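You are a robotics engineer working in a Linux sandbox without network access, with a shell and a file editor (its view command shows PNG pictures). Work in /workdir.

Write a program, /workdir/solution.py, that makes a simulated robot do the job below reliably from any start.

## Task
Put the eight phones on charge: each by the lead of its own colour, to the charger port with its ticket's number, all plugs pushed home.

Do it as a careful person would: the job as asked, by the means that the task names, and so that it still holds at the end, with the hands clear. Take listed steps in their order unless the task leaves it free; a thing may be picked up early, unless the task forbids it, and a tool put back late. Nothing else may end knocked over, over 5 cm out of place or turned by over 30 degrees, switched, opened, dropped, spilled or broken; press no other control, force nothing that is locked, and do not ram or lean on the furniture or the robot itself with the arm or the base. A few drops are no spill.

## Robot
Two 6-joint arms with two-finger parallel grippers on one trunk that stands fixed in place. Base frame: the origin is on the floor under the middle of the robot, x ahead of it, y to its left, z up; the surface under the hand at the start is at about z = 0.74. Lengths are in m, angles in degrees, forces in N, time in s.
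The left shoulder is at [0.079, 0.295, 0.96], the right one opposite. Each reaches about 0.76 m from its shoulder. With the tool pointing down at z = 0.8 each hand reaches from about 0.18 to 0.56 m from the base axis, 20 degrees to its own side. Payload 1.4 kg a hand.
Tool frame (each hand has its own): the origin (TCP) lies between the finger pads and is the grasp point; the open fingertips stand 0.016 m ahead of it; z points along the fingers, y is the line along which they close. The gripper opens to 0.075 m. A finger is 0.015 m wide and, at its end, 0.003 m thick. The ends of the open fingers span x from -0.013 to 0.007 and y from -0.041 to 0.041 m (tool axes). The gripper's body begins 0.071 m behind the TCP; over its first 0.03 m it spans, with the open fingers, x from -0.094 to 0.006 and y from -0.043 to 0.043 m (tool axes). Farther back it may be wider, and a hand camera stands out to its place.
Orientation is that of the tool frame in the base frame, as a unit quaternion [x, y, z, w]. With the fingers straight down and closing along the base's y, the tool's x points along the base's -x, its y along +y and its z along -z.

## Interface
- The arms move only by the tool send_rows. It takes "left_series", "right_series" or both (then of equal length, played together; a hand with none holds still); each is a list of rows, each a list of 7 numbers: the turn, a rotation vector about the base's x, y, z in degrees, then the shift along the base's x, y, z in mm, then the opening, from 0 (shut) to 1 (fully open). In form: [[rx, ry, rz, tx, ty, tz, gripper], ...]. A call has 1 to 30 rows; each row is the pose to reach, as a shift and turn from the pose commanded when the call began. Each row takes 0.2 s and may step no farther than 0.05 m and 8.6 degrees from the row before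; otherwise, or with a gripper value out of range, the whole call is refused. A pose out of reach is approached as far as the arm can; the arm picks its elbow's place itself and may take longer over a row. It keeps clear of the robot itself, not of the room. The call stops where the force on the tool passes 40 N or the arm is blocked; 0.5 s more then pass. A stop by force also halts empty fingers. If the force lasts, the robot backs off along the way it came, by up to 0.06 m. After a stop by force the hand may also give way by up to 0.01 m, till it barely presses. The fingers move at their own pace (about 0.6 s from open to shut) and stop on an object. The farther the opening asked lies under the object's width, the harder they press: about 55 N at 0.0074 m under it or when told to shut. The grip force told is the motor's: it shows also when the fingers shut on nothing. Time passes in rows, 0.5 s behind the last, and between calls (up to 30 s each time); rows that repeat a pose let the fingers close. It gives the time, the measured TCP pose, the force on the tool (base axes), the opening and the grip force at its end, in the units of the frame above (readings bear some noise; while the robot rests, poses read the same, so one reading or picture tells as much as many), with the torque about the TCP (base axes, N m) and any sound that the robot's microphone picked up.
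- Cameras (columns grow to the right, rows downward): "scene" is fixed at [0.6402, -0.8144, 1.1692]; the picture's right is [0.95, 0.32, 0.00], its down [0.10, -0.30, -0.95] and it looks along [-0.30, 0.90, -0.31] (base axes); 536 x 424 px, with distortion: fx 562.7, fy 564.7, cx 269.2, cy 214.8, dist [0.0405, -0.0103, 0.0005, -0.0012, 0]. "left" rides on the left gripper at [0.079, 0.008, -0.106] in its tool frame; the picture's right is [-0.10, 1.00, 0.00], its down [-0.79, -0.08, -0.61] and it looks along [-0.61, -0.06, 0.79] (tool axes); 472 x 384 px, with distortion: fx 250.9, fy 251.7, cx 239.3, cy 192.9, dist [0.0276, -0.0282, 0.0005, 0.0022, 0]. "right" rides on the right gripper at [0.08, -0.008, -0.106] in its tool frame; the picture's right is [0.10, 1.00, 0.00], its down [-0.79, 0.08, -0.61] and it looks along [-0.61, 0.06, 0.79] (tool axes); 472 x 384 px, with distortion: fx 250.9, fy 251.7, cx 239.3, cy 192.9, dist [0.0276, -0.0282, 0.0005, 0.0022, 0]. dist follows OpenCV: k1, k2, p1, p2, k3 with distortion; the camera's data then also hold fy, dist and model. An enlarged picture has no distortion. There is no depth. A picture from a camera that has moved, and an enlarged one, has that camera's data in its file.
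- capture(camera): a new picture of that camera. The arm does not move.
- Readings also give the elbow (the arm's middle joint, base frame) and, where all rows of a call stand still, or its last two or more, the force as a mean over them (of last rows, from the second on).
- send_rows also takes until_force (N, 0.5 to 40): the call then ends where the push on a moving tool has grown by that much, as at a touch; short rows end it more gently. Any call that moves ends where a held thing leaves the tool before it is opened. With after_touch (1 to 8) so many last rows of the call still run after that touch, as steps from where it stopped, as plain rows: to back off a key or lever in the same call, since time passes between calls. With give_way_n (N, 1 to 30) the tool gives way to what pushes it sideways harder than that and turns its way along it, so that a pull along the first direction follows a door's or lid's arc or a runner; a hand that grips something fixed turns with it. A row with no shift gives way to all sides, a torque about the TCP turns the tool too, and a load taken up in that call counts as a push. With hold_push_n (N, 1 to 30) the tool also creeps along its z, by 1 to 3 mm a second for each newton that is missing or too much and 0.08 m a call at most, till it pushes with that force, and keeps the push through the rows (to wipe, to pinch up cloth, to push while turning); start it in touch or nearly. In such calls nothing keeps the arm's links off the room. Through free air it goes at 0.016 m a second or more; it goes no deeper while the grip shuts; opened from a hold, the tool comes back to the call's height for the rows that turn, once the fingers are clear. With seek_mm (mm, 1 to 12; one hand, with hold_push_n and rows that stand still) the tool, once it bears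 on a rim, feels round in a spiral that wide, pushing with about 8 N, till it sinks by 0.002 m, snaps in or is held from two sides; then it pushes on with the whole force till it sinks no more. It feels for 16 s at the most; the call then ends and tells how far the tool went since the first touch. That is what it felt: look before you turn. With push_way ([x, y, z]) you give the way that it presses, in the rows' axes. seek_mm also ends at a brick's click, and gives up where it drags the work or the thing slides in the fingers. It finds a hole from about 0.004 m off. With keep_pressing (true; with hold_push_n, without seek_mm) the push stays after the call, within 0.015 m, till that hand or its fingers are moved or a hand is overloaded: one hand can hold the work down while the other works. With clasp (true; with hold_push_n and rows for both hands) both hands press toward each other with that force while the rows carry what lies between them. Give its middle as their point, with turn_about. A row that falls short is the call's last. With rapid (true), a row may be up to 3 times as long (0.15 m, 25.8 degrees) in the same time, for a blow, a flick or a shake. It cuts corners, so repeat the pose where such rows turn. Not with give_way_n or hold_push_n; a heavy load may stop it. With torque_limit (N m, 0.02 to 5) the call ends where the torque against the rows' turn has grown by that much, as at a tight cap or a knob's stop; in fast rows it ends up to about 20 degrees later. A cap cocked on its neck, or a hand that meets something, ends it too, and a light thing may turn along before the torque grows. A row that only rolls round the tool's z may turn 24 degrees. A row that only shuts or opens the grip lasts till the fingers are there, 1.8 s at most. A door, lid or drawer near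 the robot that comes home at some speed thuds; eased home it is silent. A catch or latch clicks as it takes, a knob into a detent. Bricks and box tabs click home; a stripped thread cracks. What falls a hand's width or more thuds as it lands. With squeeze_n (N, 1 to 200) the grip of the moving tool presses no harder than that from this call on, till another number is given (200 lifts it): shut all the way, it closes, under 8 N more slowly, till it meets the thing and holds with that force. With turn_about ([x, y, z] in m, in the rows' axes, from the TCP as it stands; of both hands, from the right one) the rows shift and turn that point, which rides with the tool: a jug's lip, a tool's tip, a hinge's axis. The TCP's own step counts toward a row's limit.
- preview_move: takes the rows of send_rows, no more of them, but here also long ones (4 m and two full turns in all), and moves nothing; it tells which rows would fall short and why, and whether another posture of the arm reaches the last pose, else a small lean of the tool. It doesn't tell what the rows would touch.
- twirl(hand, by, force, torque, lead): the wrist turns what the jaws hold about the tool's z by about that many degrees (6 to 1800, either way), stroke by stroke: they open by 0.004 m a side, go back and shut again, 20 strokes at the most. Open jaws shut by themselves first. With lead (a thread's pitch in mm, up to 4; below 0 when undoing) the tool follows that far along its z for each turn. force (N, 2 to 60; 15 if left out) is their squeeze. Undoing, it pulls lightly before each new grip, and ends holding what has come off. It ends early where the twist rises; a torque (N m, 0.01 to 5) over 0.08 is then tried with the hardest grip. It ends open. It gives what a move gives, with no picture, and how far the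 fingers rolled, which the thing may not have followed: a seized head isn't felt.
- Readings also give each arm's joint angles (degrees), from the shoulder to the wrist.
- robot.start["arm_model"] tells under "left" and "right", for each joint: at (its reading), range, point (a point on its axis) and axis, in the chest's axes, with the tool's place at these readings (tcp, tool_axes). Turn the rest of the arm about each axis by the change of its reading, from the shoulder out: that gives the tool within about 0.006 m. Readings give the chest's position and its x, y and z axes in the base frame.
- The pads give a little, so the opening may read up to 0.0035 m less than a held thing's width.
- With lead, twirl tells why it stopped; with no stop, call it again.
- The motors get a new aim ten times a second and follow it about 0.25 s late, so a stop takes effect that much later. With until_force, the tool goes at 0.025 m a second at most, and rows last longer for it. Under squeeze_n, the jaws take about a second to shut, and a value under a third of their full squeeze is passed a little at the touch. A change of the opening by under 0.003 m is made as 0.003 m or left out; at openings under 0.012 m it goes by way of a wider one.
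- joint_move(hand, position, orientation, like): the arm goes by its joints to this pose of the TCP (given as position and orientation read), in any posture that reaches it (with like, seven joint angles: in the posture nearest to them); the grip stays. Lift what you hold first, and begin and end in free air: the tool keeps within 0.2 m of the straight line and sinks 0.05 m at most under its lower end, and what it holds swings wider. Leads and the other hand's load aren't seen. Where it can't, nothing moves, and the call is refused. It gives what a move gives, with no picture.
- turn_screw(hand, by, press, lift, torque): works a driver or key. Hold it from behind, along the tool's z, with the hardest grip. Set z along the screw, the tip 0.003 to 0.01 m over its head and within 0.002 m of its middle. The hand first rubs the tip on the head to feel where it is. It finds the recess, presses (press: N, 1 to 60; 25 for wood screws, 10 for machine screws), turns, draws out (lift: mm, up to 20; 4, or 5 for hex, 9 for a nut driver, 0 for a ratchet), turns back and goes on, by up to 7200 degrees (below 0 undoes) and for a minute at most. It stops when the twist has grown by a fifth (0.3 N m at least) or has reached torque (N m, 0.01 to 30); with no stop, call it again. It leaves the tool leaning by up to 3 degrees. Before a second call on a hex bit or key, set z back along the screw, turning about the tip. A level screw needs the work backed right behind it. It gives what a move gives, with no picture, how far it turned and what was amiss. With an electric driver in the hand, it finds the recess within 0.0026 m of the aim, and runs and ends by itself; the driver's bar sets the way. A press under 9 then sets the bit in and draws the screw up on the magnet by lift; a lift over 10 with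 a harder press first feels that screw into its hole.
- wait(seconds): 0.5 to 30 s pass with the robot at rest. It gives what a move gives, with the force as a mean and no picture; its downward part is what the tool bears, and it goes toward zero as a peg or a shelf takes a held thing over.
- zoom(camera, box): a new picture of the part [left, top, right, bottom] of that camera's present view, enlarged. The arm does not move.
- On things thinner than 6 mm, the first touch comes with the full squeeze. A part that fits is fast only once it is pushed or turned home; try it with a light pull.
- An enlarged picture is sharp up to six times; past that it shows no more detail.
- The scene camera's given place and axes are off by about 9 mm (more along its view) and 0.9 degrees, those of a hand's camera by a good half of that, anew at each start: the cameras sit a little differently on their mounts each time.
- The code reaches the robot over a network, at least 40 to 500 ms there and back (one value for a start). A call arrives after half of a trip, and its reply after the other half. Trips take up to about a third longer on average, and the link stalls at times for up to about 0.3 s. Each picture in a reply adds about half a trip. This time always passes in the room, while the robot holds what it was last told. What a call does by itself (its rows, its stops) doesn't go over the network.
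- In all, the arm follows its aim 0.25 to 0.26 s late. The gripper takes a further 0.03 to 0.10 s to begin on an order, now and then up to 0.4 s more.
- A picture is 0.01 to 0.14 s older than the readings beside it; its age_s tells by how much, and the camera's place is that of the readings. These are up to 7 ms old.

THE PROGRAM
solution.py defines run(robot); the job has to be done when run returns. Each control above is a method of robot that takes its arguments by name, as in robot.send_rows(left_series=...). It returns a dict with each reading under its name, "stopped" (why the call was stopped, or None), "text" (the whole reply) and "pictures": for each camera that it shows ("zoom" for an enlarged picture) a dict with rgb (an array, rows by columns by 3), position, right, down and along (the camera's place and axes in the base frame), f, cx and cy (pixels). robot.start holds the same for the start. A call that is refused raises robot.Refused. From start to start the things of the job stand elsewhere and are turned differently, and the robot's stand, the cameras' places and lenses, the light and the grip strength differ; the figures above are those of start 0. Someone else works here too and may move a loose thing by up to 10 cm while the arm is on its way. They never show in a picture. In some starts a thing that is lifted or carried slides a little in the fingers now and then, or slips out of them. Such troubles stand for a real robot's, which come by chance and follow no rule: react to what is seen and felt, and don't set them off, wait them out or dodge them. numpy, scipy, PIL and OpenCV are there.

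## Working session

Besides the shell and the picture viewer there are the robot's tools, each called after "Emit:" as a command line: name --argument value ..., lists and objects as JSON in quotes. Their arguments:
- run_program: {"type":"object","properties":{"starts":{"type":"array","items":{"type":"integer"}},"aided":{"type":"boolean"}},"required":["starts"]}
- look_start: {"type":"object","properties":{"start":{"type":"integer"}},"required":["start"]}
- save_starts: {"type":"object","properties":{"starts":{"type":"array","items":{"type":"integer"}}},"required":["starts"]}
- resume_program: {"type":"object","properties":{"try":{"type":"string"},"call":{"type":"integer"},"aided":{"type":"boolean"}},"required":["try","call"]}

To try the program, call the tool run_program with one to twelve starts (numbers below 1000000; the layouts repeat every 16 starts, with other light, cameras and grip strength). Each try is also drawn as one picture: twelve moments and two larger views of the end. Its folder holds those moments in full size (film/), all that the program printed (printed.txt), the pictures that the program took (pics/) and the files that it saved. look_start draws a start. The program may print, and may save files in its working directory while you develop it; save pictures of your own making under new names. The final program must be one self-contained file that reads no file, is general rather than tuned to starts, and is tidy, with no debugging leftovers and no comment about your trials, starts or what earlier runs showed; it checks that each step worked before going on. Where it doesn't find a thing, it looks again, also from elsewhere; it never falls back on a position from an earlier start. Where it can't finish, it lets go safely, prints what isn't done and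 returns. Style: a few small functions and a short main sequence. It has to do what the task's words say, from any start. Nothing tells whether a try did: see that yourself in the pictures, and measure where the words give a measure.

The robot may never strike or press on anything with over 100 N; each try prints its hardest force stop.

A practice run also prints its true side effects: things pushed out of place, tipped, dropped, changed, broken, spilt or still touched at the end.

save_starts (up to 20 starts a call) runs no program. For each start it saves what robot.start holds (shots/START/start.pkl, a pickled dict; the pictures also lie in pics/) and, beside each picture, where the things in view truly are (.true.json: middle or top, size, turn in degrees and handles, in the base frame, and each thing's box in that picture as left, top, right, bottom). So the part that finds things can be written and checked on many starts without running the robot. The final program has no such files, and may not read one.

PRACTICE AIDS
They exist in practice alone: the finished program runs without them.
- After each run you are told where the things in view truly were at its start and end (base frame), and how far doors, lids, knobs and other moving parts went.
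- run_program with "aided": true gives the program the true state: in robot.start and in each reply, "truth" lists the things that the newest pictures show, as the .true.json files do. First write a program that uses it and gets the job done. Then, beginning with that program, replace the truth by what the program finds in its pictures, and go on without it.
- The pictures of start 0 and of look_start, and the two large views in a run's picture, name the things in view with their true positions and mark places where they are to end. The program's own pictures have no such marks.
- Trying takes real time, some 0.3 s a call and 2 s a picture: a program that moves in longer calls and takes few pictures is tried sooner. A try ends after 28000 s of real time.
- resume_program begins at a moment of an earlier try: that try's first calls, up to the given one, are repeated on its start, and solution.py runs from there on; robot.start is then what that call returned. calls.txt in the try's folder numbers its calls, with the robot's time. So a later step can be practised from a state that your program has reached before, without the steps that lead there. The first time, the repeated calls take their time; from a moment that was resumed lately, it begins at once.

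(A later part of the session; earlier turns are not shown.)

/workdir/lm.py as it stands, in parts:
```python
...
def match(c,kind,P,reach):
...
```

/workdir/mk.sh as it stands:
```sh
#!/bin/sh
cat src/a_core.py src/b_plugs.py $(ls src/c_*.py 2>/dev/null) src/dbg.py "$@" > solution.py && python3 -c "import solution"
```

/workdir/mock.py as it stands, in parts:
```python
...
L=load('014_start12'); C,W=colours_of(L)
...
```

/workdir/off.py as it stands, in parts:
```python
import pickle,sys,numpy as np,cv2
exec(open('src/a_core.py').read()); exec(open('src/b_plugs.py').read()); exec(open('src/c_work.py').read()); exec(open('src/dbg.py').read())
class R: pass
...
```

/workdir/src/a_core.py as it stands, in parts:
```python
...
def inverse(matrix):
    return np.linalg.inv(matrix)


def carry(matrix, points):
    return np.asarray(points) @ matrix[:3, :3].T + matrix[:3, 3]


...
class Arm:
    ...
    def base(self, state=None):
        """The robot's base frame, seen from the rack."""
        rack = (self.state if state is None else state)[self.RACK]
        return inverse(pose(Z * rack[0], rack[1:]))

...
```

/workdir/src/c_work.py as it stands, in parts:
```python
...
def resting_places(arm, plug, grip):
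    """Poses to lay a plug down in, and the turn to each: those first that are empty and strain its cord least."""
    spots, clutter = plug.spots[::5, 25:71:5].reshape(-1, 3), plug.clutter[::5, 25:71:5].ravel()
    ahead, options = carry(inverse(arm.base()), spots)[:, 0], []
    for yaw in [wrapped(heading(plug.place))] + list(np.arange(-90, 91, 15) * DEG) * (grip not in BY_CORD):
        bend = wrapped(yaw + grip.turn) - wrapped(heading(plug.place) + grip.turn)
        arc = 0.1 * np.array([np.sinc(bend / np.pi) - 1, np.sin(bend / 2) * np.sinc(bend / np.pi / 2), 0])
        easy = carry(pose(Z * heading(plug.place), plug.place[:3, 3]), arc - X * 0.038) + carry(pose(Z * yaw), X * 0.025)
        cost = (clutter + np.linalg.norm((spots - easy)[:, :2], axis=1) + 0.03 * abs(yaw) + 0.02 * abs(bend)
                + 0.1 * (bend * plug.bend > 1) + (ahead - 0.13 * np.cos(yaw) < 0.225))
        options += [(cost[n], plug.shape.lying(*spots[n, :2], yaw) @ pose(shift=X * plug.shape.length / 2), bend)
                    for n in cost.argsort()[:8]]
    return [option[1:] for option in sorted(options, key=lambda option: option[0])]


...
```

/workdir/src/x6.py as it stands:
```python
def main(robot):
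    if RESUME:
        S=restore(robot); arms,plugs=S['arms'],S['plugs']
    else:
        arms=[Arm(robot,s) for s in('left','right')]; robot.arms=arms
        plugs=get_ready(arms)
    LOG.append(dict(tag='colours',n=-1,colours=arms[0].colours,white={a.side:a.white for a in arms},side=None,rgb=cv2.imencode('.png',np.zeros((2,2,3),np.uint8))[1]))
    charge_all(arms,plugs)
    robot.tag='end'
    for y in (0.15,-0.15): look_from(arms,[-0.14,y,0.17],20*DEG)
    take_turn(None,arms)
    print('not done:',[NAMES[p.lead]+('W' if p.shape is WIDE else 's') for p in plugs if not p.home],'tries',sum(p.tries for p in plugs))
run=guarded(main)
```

```bash
cd /workdir && python3 - <<'E'
p='src/c_work.py'; s=open(p).read()
s=s.replace('''    ahead, options = carry(inverse(arm.base()), spots)[:, 0], []
''','''    unfit = (np.abs(spots[:, 1]) > 0.33) | plug.twin.home & (np.linalg.norm(spots - plug.twin.mouth, axis=1) > 0.23)
    ahead, options = carry(inverse(arm.base()), spots)[:, 0], []
''').replace("(bend * plug.bend > 1) + (ahead","(bend * plug.bend > 1) + unfit + (ahead")
open(p,'w').write(s)
E
./mk.sh src/x6.py; python3 mock.py | head -16 | tail -7
cat > summ.py <<'E'
import sys,re
full='-f' in sys.argv
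for r in [a for a in sys.argv[1:] if a!='-f']:
    print('##',r); cur=[]; out=[]; ins=[]; push=None
    def flush():
        global cur
        if cur: out.append(' '.join(cur))
        cur=[]
    for l in open(f'runs/{r}/notes.txt'):
        w=l.split()
        if not w: continue
        if w[0]!='push' and push: cur.append(push); push=None
        if w[0]!='inspect' and ins and w[0][0]!='[': flush(); out.append('INSPECT '+' '.join(ins)); ins=[]
        if w[0]=='==': ck=w[2]
        elif w[0]=='PLUG': flush(); cur=[f'[{ck}]',w[1][:3]+w[2][0].upper()]
        elif w[0]=='search': cur.append('S'+w[1][1:])
        elif w[0]=='see':
            mv=eval(l[l.index('moved')+6:]); d=(mv[0]**2+mv[1]**2)**.5
            cur.append(w[1][0].upper()+w[2].lstrip('0')+(f'~{d:.0f}' if d>(2 if w[1]=='low' else 5) else '')+(f'^{mv[2]:.0f}' if abs(mv[2])>2 else ''))
        elif w[0]=='grip': cur+= [] if w[2:]==['30','0','0.019'] else ['G'+'/'.join(w[2:])]
        elif w[0]=='width': cur.append('w'+str(round(float(w[1])*1000,1)))
        elif w[0]=='held': cur.append('h'+w[1].lstrip('0'))
        elif w[0]=='push': push='P'+w[1]+('!' if w[-1]=='True' else l[l.index('['):l.index(']')+1].replace(' ',''))
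        elif w[0]=='inspect':
            v=re.findall(r'\[.*?\]',l); a,b=eval(v[0]),eval(v[1])
            ins.append(f"{b[0]}" if w[4]=='home' and float(w[3])>0.5 else f"<{w[1][:3]}{w[2]} {w[4]} {w[3]} d{b[0]} y{a[2]}>")
        elif w[0]=='down':
            b=eval(re.findall(r'\[.*?\]',l)[1])
            if max(map(abs,b))>2.5: cur.append('dn'+str(b).replace(' ',''))
        elif w[0] in('near','pulled'): pass
        elif w[0]=='putdown': v=re.findall(r'\[.*?\]',l); b=eval(v[1]); cur.append(f'PUT({b[0]:.0f},{b[1]:.0f},{eval(v[0])[2]:.0f},r{w[-1]})')
        elif 'out of reach, approached' in l: cur.append(w[0]+'short')
        else: cur.append('<'+re.sub(r'TROUBLE |\(\w+ hand\)|; the comm.*','',l.strip())[:80]+'>')
    if push: cur.append(push)
    flush()
    if ins: out.append('INSPECT '+' '.join(ins))
    plain=re.compile(r'^\[\d+\] \w+( S[.\d]+)( C[.\d]+)? H[.\d]+(~\d+)? L[.\d]+(~\d)? w[.\d]+ h[.\d]+ h[.\d]+ P\d+!$')
    line=''
    for c in out:
        if not full and plain.match(c): line+=' '+c.split()[1]
        elif not full and 'COVERED' in c and len(c.split())==4: line+=' '+c.split()[1]+'<'+c.split()[3][:3]
        else:
            print((line+' ' if line else '')+c); line=''
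    if line: print(line)
E
```

```text
yellow -0.1 0.05 -115 left 15 0 0.018 [' putdown [0.0, 0.0, -90.0] [-60.0, 40.0, 4.2] 0'] 0.22
orange -0.1 -0.3 170 right 0 180 0.008 [' putdown [0.0, 0.0, 90.0] [-60.0, -214.0, 4.2] 0'] 0.29
orange -0.015 -0.36 -60 right 30 0 0.019 [] 0.23
white -0.1 -0.1 130 right 15 0 0.018 [' putdown [0.0, 0.0, 60.0] [-53.5, -61.7, 4.2] 0'] 0.69
blue -0.1 0.3 -150 left 0 180 0.008 [' putdown [0.0, 0.0, -90.0] [-60.0, 244.0, 4.2] 0'] 0.25
blue -0.1 0.35 90 left 30 0 0.019 [] 0.25
green -0.02 0.08 80 left 15 0 0.018 [' putdown [0.0, 0.0, 80.0] [-57.7, 83.8, 4.2] 0'] 0.39
```

Emit:
run_program --starts '[16,17,18,19,20,23,25,31]'

```text
start 16: the program ran to its end; ended at 1484 s after 1080 calls; force stops 0; side effects: none; picture: runs/016_start16/film.png
truly, at the start (base frame, m): red charging lead middle [0.295, 0.291, 0.743]; red wide plug middle [0.373, 0.329, 0.745], turned -76.0 degrees; red slim plug middle [0.381, 0.29, 0.745], turned -77.0 degrees; yellow charging lead middle [0.359, 0.176, 0.742]; yellow wide plug middle [0.446, 0.183, 0.745], turned -99.0 degrees; yellow slim plug middle [0.439, 0.144, 0.744], turned -99.0 degrees; blue charging lead middle [0.274, 0.461, 0.742]; blue wide plug middle [0.358, 0.437, 0.745], turned -120.0 degrees; blue slim plug middle [0.337, 0.403, 0.744], turned -119.0 degrees; white charging lead middle [0.343, 0.011, 0.742]; white wide plug middle [0.429, 0.022, 0.745], turned -96.0 degrees; white slim plug middle [0.424, -0.017, 0.744], turned -96.0 degrees; green charging lead middle [0.379, 0.292, 0.742]; green wide plug middle [0.465, 0.305, 0.745], turned -95.0 degrees; green slim plug middle [0.461, 0.265, 0.744], turned -95.0 degrees; pink charging lead middle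 [0.376, 0.092, 0.742]
truly, at the end (base frame, m): red charging lead middle [0.453, 0.358, 0.771]; red wide plug middle [0.504, 0.344, 0.759], turned -90.0 degrees; red slim plug middle [0.547, 0.398, 0.798], turned -90.0 degrees; yellow charging lead middle [0.455, 0.309, 0.773]; yellow wide plug middle [0.504, 0.263, 0.76], turned -92.0 degrees; yellow slim plug middle [0.547, 0.316, 0.797], turned -90.0 degrees; blue charging lead middle [0.464, 0.324, 0.777]; blue wide plug middle [0.504, 0.426, 0.76], turned -89.0 degrees; blue slim plug middle [0.547, 0.234, 0.798], turned -90.0 degrees; white charging lead middle [0.461, 0.094, 0.773]; white wide plug middle [0.504, 0.016, 0.76], turned -90.0 degrees; white slim plug middle [0.547, 0.152, 0.798], turned -90.0 degrees; green charging lead middle [0.466, 0.119, 0.779]; green wide plug middle [0.504, 0.18, 0.76], turned -89.0 degrees; green slim plug middle [0.547, 0.07, 0.797], turned 90.0 degrees; pink charging lead middle [0.45, 0.03, 0.771]
not done: [] tries 9

start 17: the program ran to its end; ended at 971 s after 741 calls; force stops 0; side effects: none; picture: runs/016_start17/film.png
truly, at the start (base frame, m): red charging lead middle [0.339, 0.297, 0.742]; red wide plug middle [0.426, 0.305, 0.745], turned -97.0 degrees; red slim plug middle [0.42, 0.266, 0.744], turned -97.0 degrees; yellow charging lead middle [0.378, 0.129, 0.742]; yellow wide plug middle [0.466, 0.129, 0.745], turned -103.0 degrees; yellow slim plug middle [0.455, 0.09, 0.744], turned -103.0 degrees; blue charging lead middle [0.298, 0.309, 0.744]; blue wide plug middle [0.354, 0.372, 0.745], turned -60.0 degrees; blue slim plug middle [0.38, 0.343, 0.745], turned -56.0 degrees; white charging lead middle [0.324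, -0.046, 0.742]; white wide plug middle [0.409, -0.026, 0.745], turned -90.0 degrees; white slim plug middle [0.408, -0.066, 0.744], turned -90.0 degrees; green charging lead middle [0.295, 0.149, 0.743]; green wide plug middle [0.382, 0.161, 0.745], turned -96.0 degrees; green slim plug middle [0.376, 0.121, 0.745], turned -95.0 degrees; pink charging lead middle [0.376, 0.01, 0.742]
truly, at the end (base frame, m): red charging lead middle [0.452, 0.334, 0.789]; red wide plug middle [0.504, 0.294, 0.76], turned -91.0 degrees; red slim plug middle [0.547, 0.348, 0.798], turned -90.0 degrees; yellow charging lead middle [0.465, 0.21, 0.784]; yellow wide plug middle [0.504, 0.212, 0.759], turned -91.0 degrees; yellow slim plug middle [0.547, 0.266, 0.797], turned -89.0 degrees; blue charging lead middle [0.464, 0.274, 0.779]; blue wide plug middle [0.504, 0.376, 0.76], turned -90.0 degrees; blue slim plug middle [0.547, 0.184, 0.798], turned -90.0 degrees; white charging lead middle [0.459, 0.043, 0.778]; white wide plug middle [0.504, -0.034, 0.761], turned -91.0 degrees; white slim plug middle [0.547, 0.102, 0.798], turned -90.0 degrees; green charging lead middle [0.47, 0.106, 0.79]; green wide plug middle [0.504, 0.13, 0.76], turned -90.0 degrees; green slim plug middle [0.547, 0.02, 0.797], turned -90.0 degrees; pink charging lead middle [0.449, -0.019, 0.776]
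not done: [] tries 1

start 18: the program ran to its end; ended at 777 s after 590 calls; force stops 0; side effects: none; picture: runs/016_start18/film.png
truly, at the start (base frame, m): red charging lead middle [0.369, 0.278, 0.742]; red wide plug middle [0.453, 0.301, 0.745], turned -88.0 degrees; red slim plug middle [0.454, 0.261, 0.744], turned -88.0 degrees; yellow charging lead middle [0.31, 0.141, 0.742]; yellow wide plug middle [0.397, 0.133, 0.745], turned -109.0 degrees; yellow slim plug middle [0.382, 0.095, 0.744], turned -109.0 degrees; blue charging lead middle [0.373, 0.378, 0.742]; blue wide plug middle [0.46, 0.384, 0.745], turned -99.0 degrees; blue slim plug middle [0.452, 0.344, 0.744], turned -99.0 degrees; white charging lead middle [0.35, -0.027, 0.742]; white wide plug middle [0.437, -0.028, 0.745], turned -103.0 degrees; white slim plug middle [0.426, -0.066, 0.744], turned -103.0 degrees; green charging lead middle [0.379, 0.166, 0.742]; green wide plug middle [0.462, 0.168, 0.745], turned -91.0 degrees; green slim plug middle [0.46, 0.128, 0.744], turned -91.0 degrees; pink charging lead middle [0.36, 0.043, 0.742]
truly, at the end (base frame, m): red charging lead middle [0.453, 0.315, 0.801]; red wide plug middle [0.504, 0.294, 0.761], turned -90.0 degrees; red slim plug middle [0.547, 0.348, 0.798], turned -89.0 degrees; yellow charging lead middle [0.456, 0.26, 0.779]; yellow wide plug middle [0.504, 0.212, 0.76], turned -90.0 degrees; yellow slim plug middle [0.547, 0.266, 0.797], turned -90.0 degrees; blue charging lead middle [0.464, 0.277, 0.783]; blue wide plug middle [0.504, 0.376, 0.76], turned -90.0 degrees; blue slim plug middle [0.547, 0.184, 0.798], turned -90.0 degrees; white charging lead middle [0.459, 0.042, 0.776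]; white wide plug middle [0.504, -0.034, 0.761], turned -91.0 degrees; white slim plug middle [0.547, 0.102, 0.798], turned -90.0 degrees; green charging lead middle [0.448, 0.073, 0.774]; green wide plug middle [0.504, 0.13, 0.76], turned -90.0 degrees; green slim plug middle [0.547, 0.02, 0.797], turned -90.0 degrees; pink charging lead middle [0.449, -0.02, 0.773]
not done: [] tries 3

start 19: the program ran to its end; ended at 1278 s after 959 calls; force stops 0; side effects: none; picture: runs/016_start19/film.png
truly, at the start (base frame, m): red charging lead middle [0.287, 0.333, 0.743]; red wide plug middle [0.371, 0.359, 0.745], turned -86.0 degrees; red slim plug middle [0.372, 0.319, 0.745], turned -86.0 degrees; yellow charging lead middle [0.366, 0.184, 0.742]; yellow wide plug middle [0.453, 0.191, 0.745], turned -99.0 degrees; yellow slim plug middle [0.446, 0.152, 0.744], turned -99.0 degrees; blue charging lead middle [0.302, 0.434, 0.742]; blue wide plug middle [0.389, 0.44, 0.745], turned -99.0 degrees; blue slim plug middle [0.381, 0.401, 0.744], turned -99.0 degrees; white charging lead middle [0.296, 0.024, 0.742]; white wide plug middle [0.382, 0.042, 0.745], turned -92.0 degrees; white slim plug middle [0.38, 0.002, 0.744], turned -92.0 degrees; green charging lead middle [0.381, 0.316, 0.742]; green wide plug middle [0.466, 0.336, 0.745], turned -90.0 degrees; green slim plug middle [0.465, 0.296, 0.744], turned -90.0 degrees; pink charging lead middle [0.388, 0.063, 0.742]
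truly, at the end (base frame, m): red charging lead middle [0.459, 0.346, 0.776]; red wide plug middle [0.504, 0.345, 0.76], turned -93.0 degrees; red slim plug middle [0.547, 0.398, 0.798], turned -89.0 degrees; yellow charging lead middle [0.444, 0.26, 0.768]; yellow wide plug middle [0.504, 0.261, 0.76], turned -88.0 degrees; yellow slim plug middle [0.435, 0.183, 0.748], turned -166.0 degrees; blue charging lead middle [0.464, 0.323, 0.777]; blue wide plug middle [0.504, 0.426, 0.76], turned -89.0 degrees; blue slim plug middle [0.547, 0.234, 0.798], turned -90.0 degrees; white charging lead middle [0.462, 0.094, 0.773]; white wide plug middle [0.504, 0.016, 0.76], turned -90.0 degrees; white slim plug middle [0.547, 0.152, 0.798], turned -90.0 degrees; green charging lead middle [0.482, 0.164, 0.776]; green wide plug middle [0.504, 0.18, 0.76], turned -89.0 degrees; green slim plug middle [0.547, 0.071, 0.797], turned -92.0 degrees; pink charging lead middle [0.451, 0.039, 0.773]
not done: ['yellows'] tries 19

start 20: the program ran to its end; ended at 931 s after 754 calls; force stops 0; side effects: none; picture: runs/016_start20/film.png
truly, at the start (base frame, m): red charging lead middle [0.26, 0.246, 0.742]; red wide plug middle [0.331, 0.297, 0.745], turned -67.0 degrees; red slim plug middle [0.345, 0.26, 0.744], turned -67.0 degrees; yellow charging lead middle [0.262, 0.119, 0.743]; yellow wide plug middle [0.345, 0.133, 0.745], turned -96.0 degrees; yellow slim plug middle [0.347, 0.094, 0.744], turned -97.0 degrees; blue charging lead middle [0.268, 0.401, 0.742]; blue wide plug middle [0.353, 0.417, 0.745], turned -93.0 degrees; blue slim plug middle [0.35, 0.377, 0.744], turned -93.0 degrees; white charging lead middle [0.293, -0.026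, 0.742]; white wide plug middle [0.38, -0.022, 0.745], turned -100.0 degrees; white slim plug middle [0.371, -0.061, 0.744], turned -100.0 degrees; green charging lead middle [0.333, 0.141, 0.742]; green wide plug middle [0.42, 0.156, 0.745], turned -93.0 degrees; green slim plug middle [0.414, 0.117, 0.744], turned -93.0 degrees; pink charging lead middle [0.341, 0.049, 0.742]
truly, at the end (base frame, m): red charging lead middle [0.41, 0.337, 0.765]; red wide plug middle [0.454, 0.294, 0.76], turned -90.0 degrees; red slim plug middle [0.497, 0.348, 0.798], turned -90.0 degrees; yellow charging lead middle [0.407, 0.261, 0.774]; yellow wide plug middle [0.454, 0.212, 0.759], turned -90.0 degrees; yellow slim plug middle [0.497, 0.266, 0.798], turned -90.0 degrees; blue charging lead middle [0.413, 0.274, 0.78]; blue wide plug middle [0.453, 0.375, 0.76], turned -88.0 degrees; blue slim plug middle [0.497, 0.184, 0.798], turned -90.0 degrees; white charging lead middle [0.404, 0.043, 0.778]; white wide plug middle [0.454, -0.034, 0.76], turned -91.0 degrees; white slim plug middle [0.497, 0.102, 0.798], turned -90.0 degrees; green charging lead middle [0.4, 0.063, 0.776]; green wide plug middle [0.454, 0.13, 0.76], turned -90.0 degrees; green slim plug middle [0.497, 0.02, 0.797], turned -90.0 degrees; pink charging lead middle [0.399, -0.02, 0.776]
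not done: [] tries 3

start 23: the program ran to its end; ended at 1430 s after 1241 calls; force stops 1, the hardest at 43 N; side effects: none; picture: runs/016_start23/film.png
truly, at the start (base frame, m): red charging lead middle [0.311, 0.274, 0.742]; red wide plug middle [0.392, 0.307, 0.745], turned -81.0 degrees; red slim plug middle [0.397, 0.267, 0.744], turned -81.0 degrees; yellow charging lead middle [0.324, 0.091, 0.742]; yellow wide plug middle [0.399, 0.136, 0.745], turned -72.0 degrees; yellow slim plug middle [0.41, 0.098, 0.744], turned -72.0 degrees; blue charging lead middle [0.319, 0.412, 0.742]; blue wide plug middle [0.403, 0.392, 0.745], turned -117.0 degrees; blue slim plug middle [0.384, 0.357, 0.744], turned -117.0 degrees; white charging lead middle [0.262, -0.024, 0.744]; white wide plug middle [0.344, -0.029, 0.745], turned -109.0 degrees; white slim plug middle [0.341, -0.067, 0.744], turned -107.0 degrees; green charging lead middle [0.243, 0.194, 0.742]; green wide plug middle [0.33, 0.198, 0.745], turned -100.0 degrees; green slim plug middle [0.322, 0.159, 0.744], turned -100.0 degrees; pink charging lead middle [0.259, 0.03, 0.744]
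truly, at the end (base frame, m): red charging lead middle [0.402, 0.333, 0.789]; red wide plug middle [0.454, 0.294, 0.76], turned -91.0 degrees; red slim plug middle [0.497, 0.348, 0.798], turned -89.0 degrees; yellow charging lead middle [0.407, 0.261, 0.775]; yellow wide plug middle [0.454, 0.212, 0.76], turned -90.0 degrees; yellow slim plug middle [0.497, 0.266, 0.798], turned -90.0 degrees; blue charging lead middle [0.414, 0.275, 0.78]; blue wide plug middle [0.454, 0.376, 0.76], turned -90.0 degrees; blue slim plug middle [0.497, 0.184, 0.798], turned -90.0 degrees; white charging lead middle [0.426, 0.021, 0.798]; white wide plug middle [0.453, -0.033, 0.761], turned -91.0 degrees; white slim plug middle [0.497, 0.102, 0.798], turned -90.0 degrees; green charging lead middle [0.42, 0.065, 0.774]; green wide plug middle [0.454, 0.13, 0.76], turned -90.0 degrees; green slim plug middle [0.497, 0.02, 0.797], turned -90.0 degrees; pink charging lead middle [0.407, 0.004, 0.792]
not done: ['purpleW', 'purples'] tries 34

start 25: the program ran to its end; ended at 1880 s after 1582 calls; force stops 1, the hardest at 40 N; side effects: none; picture: runs/016_start25/film.png
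truly, at the start (base frame, m): red charging lead middle [0.238, 0.357, 0.742]; red wide plug middle [0.323, 0.377, 0.745], turned -90.0 degrees; red slim plug middle [0.321, 0.337, 0.744], turned -90.0 degrees; yellow charging lead middle [0.325, 0.249, 0.742]; yellow wide plug middle [0.41, 0.231, 0.745], turned -115.0 degrees; yellow slim plug middle [0.392, 0.195, 0.744], turned -115.0 degrees; blue charging lead middle [0.3, 0.506, 0.742]; blue wide plug middle [0.384, 0.485, 0.745], turned -117.0 degrees; blue slim plug middle [0.365, 0.45, 0.744], turned -117.0 degrees; white charging lead middle [0.34, 0.055, 0.742]; white wide plug middle [0.426, 0.07, 0.745], turned -93.0 degrees; white slim plug middle [0.423, 0.03, 0.744], turned -93.0 degrees; green charging lead middle [0.355, 0.337, 0.742]; green wide plug middle [0.423, 0.385, 0.745], turned -107.0 degrees; green slim plug middle [0.41, 0.347, 0.744], turned -107.0 degrees; pink charging lead middle [0.265, 0.117, 0.742]
truly, at the end (base frame, m): red charging lead middle [0.402, 0.439, 0.783]; red wide plug middle [0.454, 0.395, 0.76], turned -92.0 degrees; red slim plug middle [0.497, 0.448, 0.797], turned -90.0 degrees; yellow charging lead middle [0.377, 0.164, 0.748]; yellow wide plug middle [0.404, 0.246, 0.745], turned -94.0 degrees; yellow slim plug middle [0.376, 0.178, 0.744], turned 46.0 degrees; blue charging lead middle [0.422, 0.374, 0.766]; blue wide plug middle [0.454, 0.476, 0.76], turned -89.0 degrees; blue slim plug middle [0.497, 0.286, 0.797], turned -95.0 degrees; white charging lead middle [0.411, 0.156, 0.773]; white wide plug middle [0.454, 0.067, 0.76], turned -91.0 degrees; white slim plug middle [0.496, 0.203, 0.797], turned -92.0 degrees; green charging lead middle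 [0.408, 0.173, 0.762]; green wide plug middle [0.342, 0.264, 0.746], turned -111.0 degrees; green slim plug middle [0.496, 0.122, 0.797], turned -97.0 degrees; pink charging lead middle [0.4, 0.063, 0.78]
not done: ['yellowW', 'greenW', 'pinkW', 'yellows', 'greens', 'whites', 'blues'] tries 35

start 31: the program ran to its end; ended at 829 s after 595 calls; force stops 0; side effects: none; picture: runs/016_start31/film.png
truly, at the start (base frame, m): red charging lead middle [0.295, 0.248, 0.742]; red wide plug middle [0.364, 0.302, 0.745], turned -65.0 degrees; red slim plug middle [0.379, 0.265, 0.744], turned -65.0 degrees; yellow charging lead middle [0.338, 0.114, 0.742]; yellow wide plug middle [0.419, 0.145, 0.745], turned -83.0 degrees; yellow slim plug middle [0.423, 0.105, 0.744], turned -83.0 degrees; blue charging lead middle [0.233, 0.354, 0.742]; blue wide plug middle [0.312, 0.391, 0.745], turned -78.0 degrees; blue slim plug middle [0.319, 0.351, 0.744], turned -78.0 degrees; white charging lead middle [0.299, -0.052, 0.742]; white wide plug middle [0.384, -0.033, 0.745], turned -90.0 degrees; white slim plug middle [0.382, -0.073, 0.744], turned -90.0 degrees; green charging lead middle [0.232, 0.15, 0.743]; green wide plug middle [0.316, 0.16, 0.745], turned -97.0 degrees; green slim plug middle [0.315, 0.119, 0.745], turned -99.0 degrees; pink charging lead middle [0.339, 0.013, 0.742]
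truly, at the end (base frame, m): red charging lead middle [0.414, 0.346, 0.761]; red wide plug middle [0.454, 0.295, 0.76], turned -91.0 degrees; red slim plug middle [0.497, 0.348, 0.797], turned -90.0 degrees; yellow charging lead middle [0.405, 0.26, 0.781]; yellow wide plug middle [0.454, 0.212, 0.76], turned -90.0 degrees; yellow slim plug middle [0.497, 0.266, 0.797], turned -90.0 degrees; blue charging lead middle [0.413, 0.273, 0.774]; blue wide plug middle [0.454, 0.375, 0.759], turned -87.0 degrees; blue slim plug middle [0.497, 0.184, 0.797], turned -90.0 degrees; white charging lead middle [0.404, 0.041, 0.777]; white wide plug middle [0.454, -0.034, 0.76], turned -90.0 degrees; white slim plug middle [0.497, 0.102, 0.797], turned -90.0 degrees; green charging lead middle [0.403, 0.064, 0.767]; green wide plug middle [0.454, 0.13, 0.759], turned -89.0 degrees; green slim plug middle [0.497, 0.021, 0.796], turned -92.0 degrees; pink charging lead middle [0.399, -0.02, 0.774]
not done: [] tries 3
```

```bash
cd /workdir; python3 summ.py 016_start{16,17,18,20,31} | cut -c1-240; du -sh runs; df -h . | tail -1
```

```text
## 016_start16
 bluW redW<gre greW redW yelW pinW whiW purW oraW redS yelS<gre [310] greS S.79 C.76 H.83^4 L.83 w7.4 PUT(-51,92,-47,r50) <it has to be taken anew>
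[326] greS S.75 C.7~7^8 H.72^-6 L.75 w7.2 PUT(-52,91,-53,r-50) <[339] ['the left forearm leant on something, up to 10 N']> <[340] ['the left forearm leant on something, up to 8 N']> <out of reach>
[340] greS <[341] ['heard: pop']> S.79 C.83^10 G30/0/0.042 H.43~21^-10 L.14~14^2 w0.0 <it has to be taken anew>
INSPECT 0.4 0.3 0.5 <yels MISSING 0.22 d-7.2 y-0.1> -0.2 <greW MISSING 0.23 d-0.7 y-0.7> <whis MISSING 0.15 d-6.3 y-0.1> <blus MISSING 0.17 d-6.8 y-0.4> 0.4 0.2 <pins MISSING 0.17 d-6.9 y0.3> <gres MISSING 0.19 d-7.3 y-1.0> 0.4 0.6 <oras MI
[379] greW S.89 G15/0/0.018 H.42~6 L.36~16 w16.0 PUT(-67,-12,-75,r0) <it has to be taken anew>
 greW yelS oraS pinS greS [551] purS S.52 C.61~17^2 G15/180/0.008 H.75^-2 L.73 w11.7 PUT(-57,-338,-75,r0) <it has to be taken anew>
[567] purS S.45 C.2~8 S.43 C.26~14^-2 S.43 C.25~13^-2 S.42 C.26~14^-2 S.42 C.27~14^-2 S.42 C.27~14^-2 S.62 C.86~8 H.82 L.86^2 w11.8 h.84 <[592] ['heard: pop']> h.95 P20!
INSPECT 0.3 <redW LOOSE 0.85 d-0.0 y4.1> 0.7 0.3 0.1 0.2 <whis MISSING 0.17 d-6.2 y0.2> <blus MISSING 0.17 d-6.8 y-0.1> 0.3 0.3 0.4 0.3 0.6 <oraW MISSING 0.29 d-1.6 y1.0> 0.1 -0.1
[634] redW w15.8 P26[8.1,-2.6,4.0] <[654] ['heard: pop']> h.91 P22!
INSPECT 0.4 0.3 <reds LOOSE 0.98 d0.0 y4.5> 0.3 0.0 0.2 <whis MISSING 0.15 d-6.2 y0.3> <blus MISSING 0.17 d-6.8 y-0.4> 0.4 0.3 0.4 0.3 0.6 <oraW MISSING 0.32 d-1.5 y1.1> 0.1 -0.1
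[702] oraW S.68 C.2~6 S.57 C.37 S.56 C.35 S.68 C.75~26^8 G0/0/0.017 H.43~21^-8 L.22~14 w0.0 <it has to be taken anew>
[725] oraW S.5 C.43~13^-4 S.49 C.24~10^4 S.67 C.37 S.56 C.34~12^4 S.49 C.17 S.66 C.19~21 S.56 C.18~22 S.49 C.35~14^-4 S.43 C.29~9^4 S.82 C.87 G15/0/0.018 H.18~14 <it has moved>
[750] oraW S.57 C.3~7^4 S.54 C.7~17^4 G0/180/0.008 H.54~15^-4 L.18~11 dn[9.9,0.6,10.9] w0.0 <it has to be taken anew>
[765] oraW S.82 C.94~5^5 H.6~7 L.32~14^-6 w15.8 h.45 h.58 P26[-1.2,-3.0,2.0] h.77 P26[-0.9,-2.3,3.9] h.95 P22!
[838] redS w11.8 P26[7.4,-3.2,4.3] <[858] ['heard: pop']> h.88 P20!
INSPECT 0.3 0.3 0.3 0.2 0.1 0.3 <whis MISSING 0.16 d-6.1 y-0.3> <blus MISSING 0.17 d-6.7 y-0.2> 0.3 0.2 0.4 0.3 0.9 1.2 0.4 0.2
 whiS [935] bluS S.92 H1.0 L1.0 w11.8 h.89 PUT(-57,254,-15,r0) <out of reach>
[950] bluS S.84 C1.0 H1.0 L1.0 dn[5.2,1.5,2.5] w11.8 h.71 h.88 P20!
INSPECT 0.4 0.2 <reds LOOSE 0.98 d0.1 y5.4> 0.3 0.1 0.3 0.5 0.3 0.4 0.3 0.4 0.2 0.7 1.1 0.1 -0.1
[1011] redS w11.8 P26[7.7,-3.9,3.4] <[1031] ['heard: pop']> h.89 P22!
INSPECT 0.4 0.3 0.6 0.4 0.1 0.2 0.4 0.3 0.4 0.4 0.8 0.7 0.8 1.1 0.1 -0.0
## 016_start17
 bluW redW yelW<gre greW yelW pinW [180] whiW S.9 H.91 L.91 w15.6 h.91 h.82 P26[3.1,-4.0,6.3] h.97 P20!
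 purW oraW redS yelS<gre greS [353] yelS S.68 C.83 H.44~10 L.48 w11.9 h.9 <[367] ['heard: pop']> h.86 P22!
INSPECT 0.2 0.1 0.6 0.1 -0.5 <greW LOOSE 1.0 d-0.9 y-9.3> <whis MISSING 0.15 d-6.3 y0.4> <blus MISSING 0.17 d-6.9 y-1.2> 0.5 0.9 <pins MISSING 0.17 d-7.1 y0.2> <gres MISSING 0.18 d-7.4 y-0.8> 0.8 0.9 <oras MISSING 0.19 d-7.0 y-1.2> <purs MI
[409] greW w15.6 P26[7.5,2.8,3.2] <[429] ['heard: pop']> h.89 P22!
INSPECT 0.2 0.1 0.4 0.1 -0.7 -0.1 <whis MISSING 0.16 d-6.5 y1.8> <blus MISSING 0.17 d-7.1 y-0.4> 0.5 0.8 <pins MISSING 0.18 d-6.8 y1.5> <gres MISSING 0.18 d-7.1 y-0.9> 0.9 1.0 <oras MISSING 0.18 d-7.0 y-1.2> <purs MISSING 0.18 d-6.8 y-0.0>
 oraS [513] pinS S.85 H1.0 L1.0 w11.9 h.95 h.97 P26[5.3,-5.0,8.0] h.88 P20!
[562] greS S.45 C.44~8 S.45 C.45~8 S.45 C.16~22^2 S.87 G15/0/0.018 H.87~5 L.89 w11.9 PUT(-47,108,-15,r0) <it has to be taken anew>
[582] greS S.87 C.87 H1.0^4 L.54~5^-4 w11.9 h.86 h.92 P17!
 purS<whi whiS purS bluS INSPECT 0.1 0.2 0.4 0.1 -0.4 0.2 0.4 0.3 0.5 0.8 0.5 0.5 -0.9 0.5 0.9 0.6
## 016_start18
 bluW redW yelW greW pinW whiW purW oraW redS yelS oraS pinS [391] greS S.86 G30/0/0.042 H1.0 L1.0 w0.0 <it has to be taken anew>
[405] greS S.88 C.96 G30/0/0.042 H1.0 L1.0 w0.0 <it has to be taken anew>
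[419] greS S.88 C.9 G30/0/0.042 H1.0 L1.0 w1.0 PUT(-47,24,11,r0) <it has to be taken anew>
 greS purS [496] whiS S.85 H.98 L.95 dn[0.5,0.5,2.7] w11.8 h.88 h.89 P22!
 bluS INSPECT 0.3 0.7 0.5 0.2 0.4 0.3 0.5 0.7 0.3 0.7 0.6 0.6 0.5 -0.1 0.5 0.7
## 016_start20
 bluW redW yelW greW pinW whiW purW oraW redS yelS oraS pinS [394] greS S.86 G30/0/0.042 H.94 L.97 w1.2 PUT(-47,22,2,r0) <it has to be taken anew>
 greS [439] purS S.74 C.86 H.92 L.77~5 w12.0 h.71 h.64 <[458] ['heard: pop']> P20!
INSPECT -0.5 0.5 0.4 0.7 -0.7 0.6 <whis MISSING 0.16 d-6.5 y-1.7> <blus MISSING 0.16 d-7.1 y0.0> 0.0 0.4 0.2 0.3 0.2 <oraW MISSING 0.25 d-0.6 y-4.0> 0.3 0.3
[497] oraW S.61 C.29 S.51 C.32 S.51 C.22~20 S.6 C.34 S.47 C.71~24^12 H.59~10^-12 L.85~17 dn[3.7,1.6,3.4] w0.0 <it has to be taken anew>
[518] oraW S.51 C.34 S.51 C.39 S.5 C.45 S.51 C.34 S.75 C.63~7^-4 H.94^3 L.83~2^-3 w16.0 h.71 h.76 P20!
 whiS [594] bluS S.84 H.64 L.88~3 dn[2.1,0.0,3.7] w0.0 <it has to be taken anew>
[607] bluS S.83 C1.0~6 H1.0 L.89 dn[3.4,1.6,1.3] w11.6 h.93 h.93 P20!
INSPECT -0.6 0.4 <reds LOOSE 1.0 d-1.7 y4.4> 0.5 -0.6 0.6 0.5 0.6 -0.0 0.2 0.2 0.3 0.2 0.8 0.1 0.2
[668] redS w12.0 P26[5.5,-1.8,3.6] <[688] ['heard: pop']> h.98 P26[-2.6,-1.0,1.6] h.98 P20!
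INSPECT -0.6 0.6 0.7 0.6 -0.7 0.6 0.5 0.5 0.0 0.2 0.2 0.3 0.3 0.8 0.1 0.2
## 016_start31
[30] bluW S.9 G15/0/0.018 H1.0 L1.0 w15.9 PUT(-87,297,0,r0) <it has to be taken anew>
 bluW redW yelW [133] greW S.7 C.61 H.57 L.59 dn[0.6,1.4,3.3] w0.0 <it has to be taken anew>
 greW pinW whiW purW oraW redS yelS<gre greS [366] yelS S.79 C1.0~5^4 H1.0 L1.0 w11.6 PUT(-47,63,0,r0) <it has to be taken anew>
 yelS oraS [441] pinS S.67 C.77 H1.0^-2 L1.0 dn[2.7,-0.6,1.4] w11.6 h.83 h.94 P20!
 purS whiS bluS INSPECT -0.6 0.2 0.3 0.2 0.5 -0.2 0.4 0.1 0.3 0.4 0.4 -1.4 0.4 0.5 0.4 0.4
3.3G	runs
/dev/vda        252G  4.7G   77G   6% /
```

```bash
cd /workdir; ls; wc -l src/*; ls runs | tail -30
```

```text
ba.py
ba2.py
base.py
cal.pkl
ev_held.py
geo.py
kin.py
lay.py
lm.py
m.py
mk.sh
mock.py
mont.py
off.py
pics
res.py
runs
shots
solution.py
src
src_012
src_014
start0
summ.py
t.py
v
  412 src/a_core.py
  229 src/b_plugs.py
  468 src/c_work.py
   84 src/dbg.py
   17 src/x1.py
   39 src/x2.py
  103 src/x3.py
   21 src/x4.py
   18 src/x5.py
   13 src/x6.py
 1404 total
004_start13
005_start0
006_start13
006_start14
006_start5
006_start9
007_start13
007_start14
007_start5
007_start9
008_start13
008_start5
009_start5
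010_start5
011_start5
012_start5
013_start13
013_start5
014_start12
014_start8
014_start9
015_start9
016_start16
016_start17
016_start18
016_start19
016_start20
016_start23
016_start25
016_start31
```

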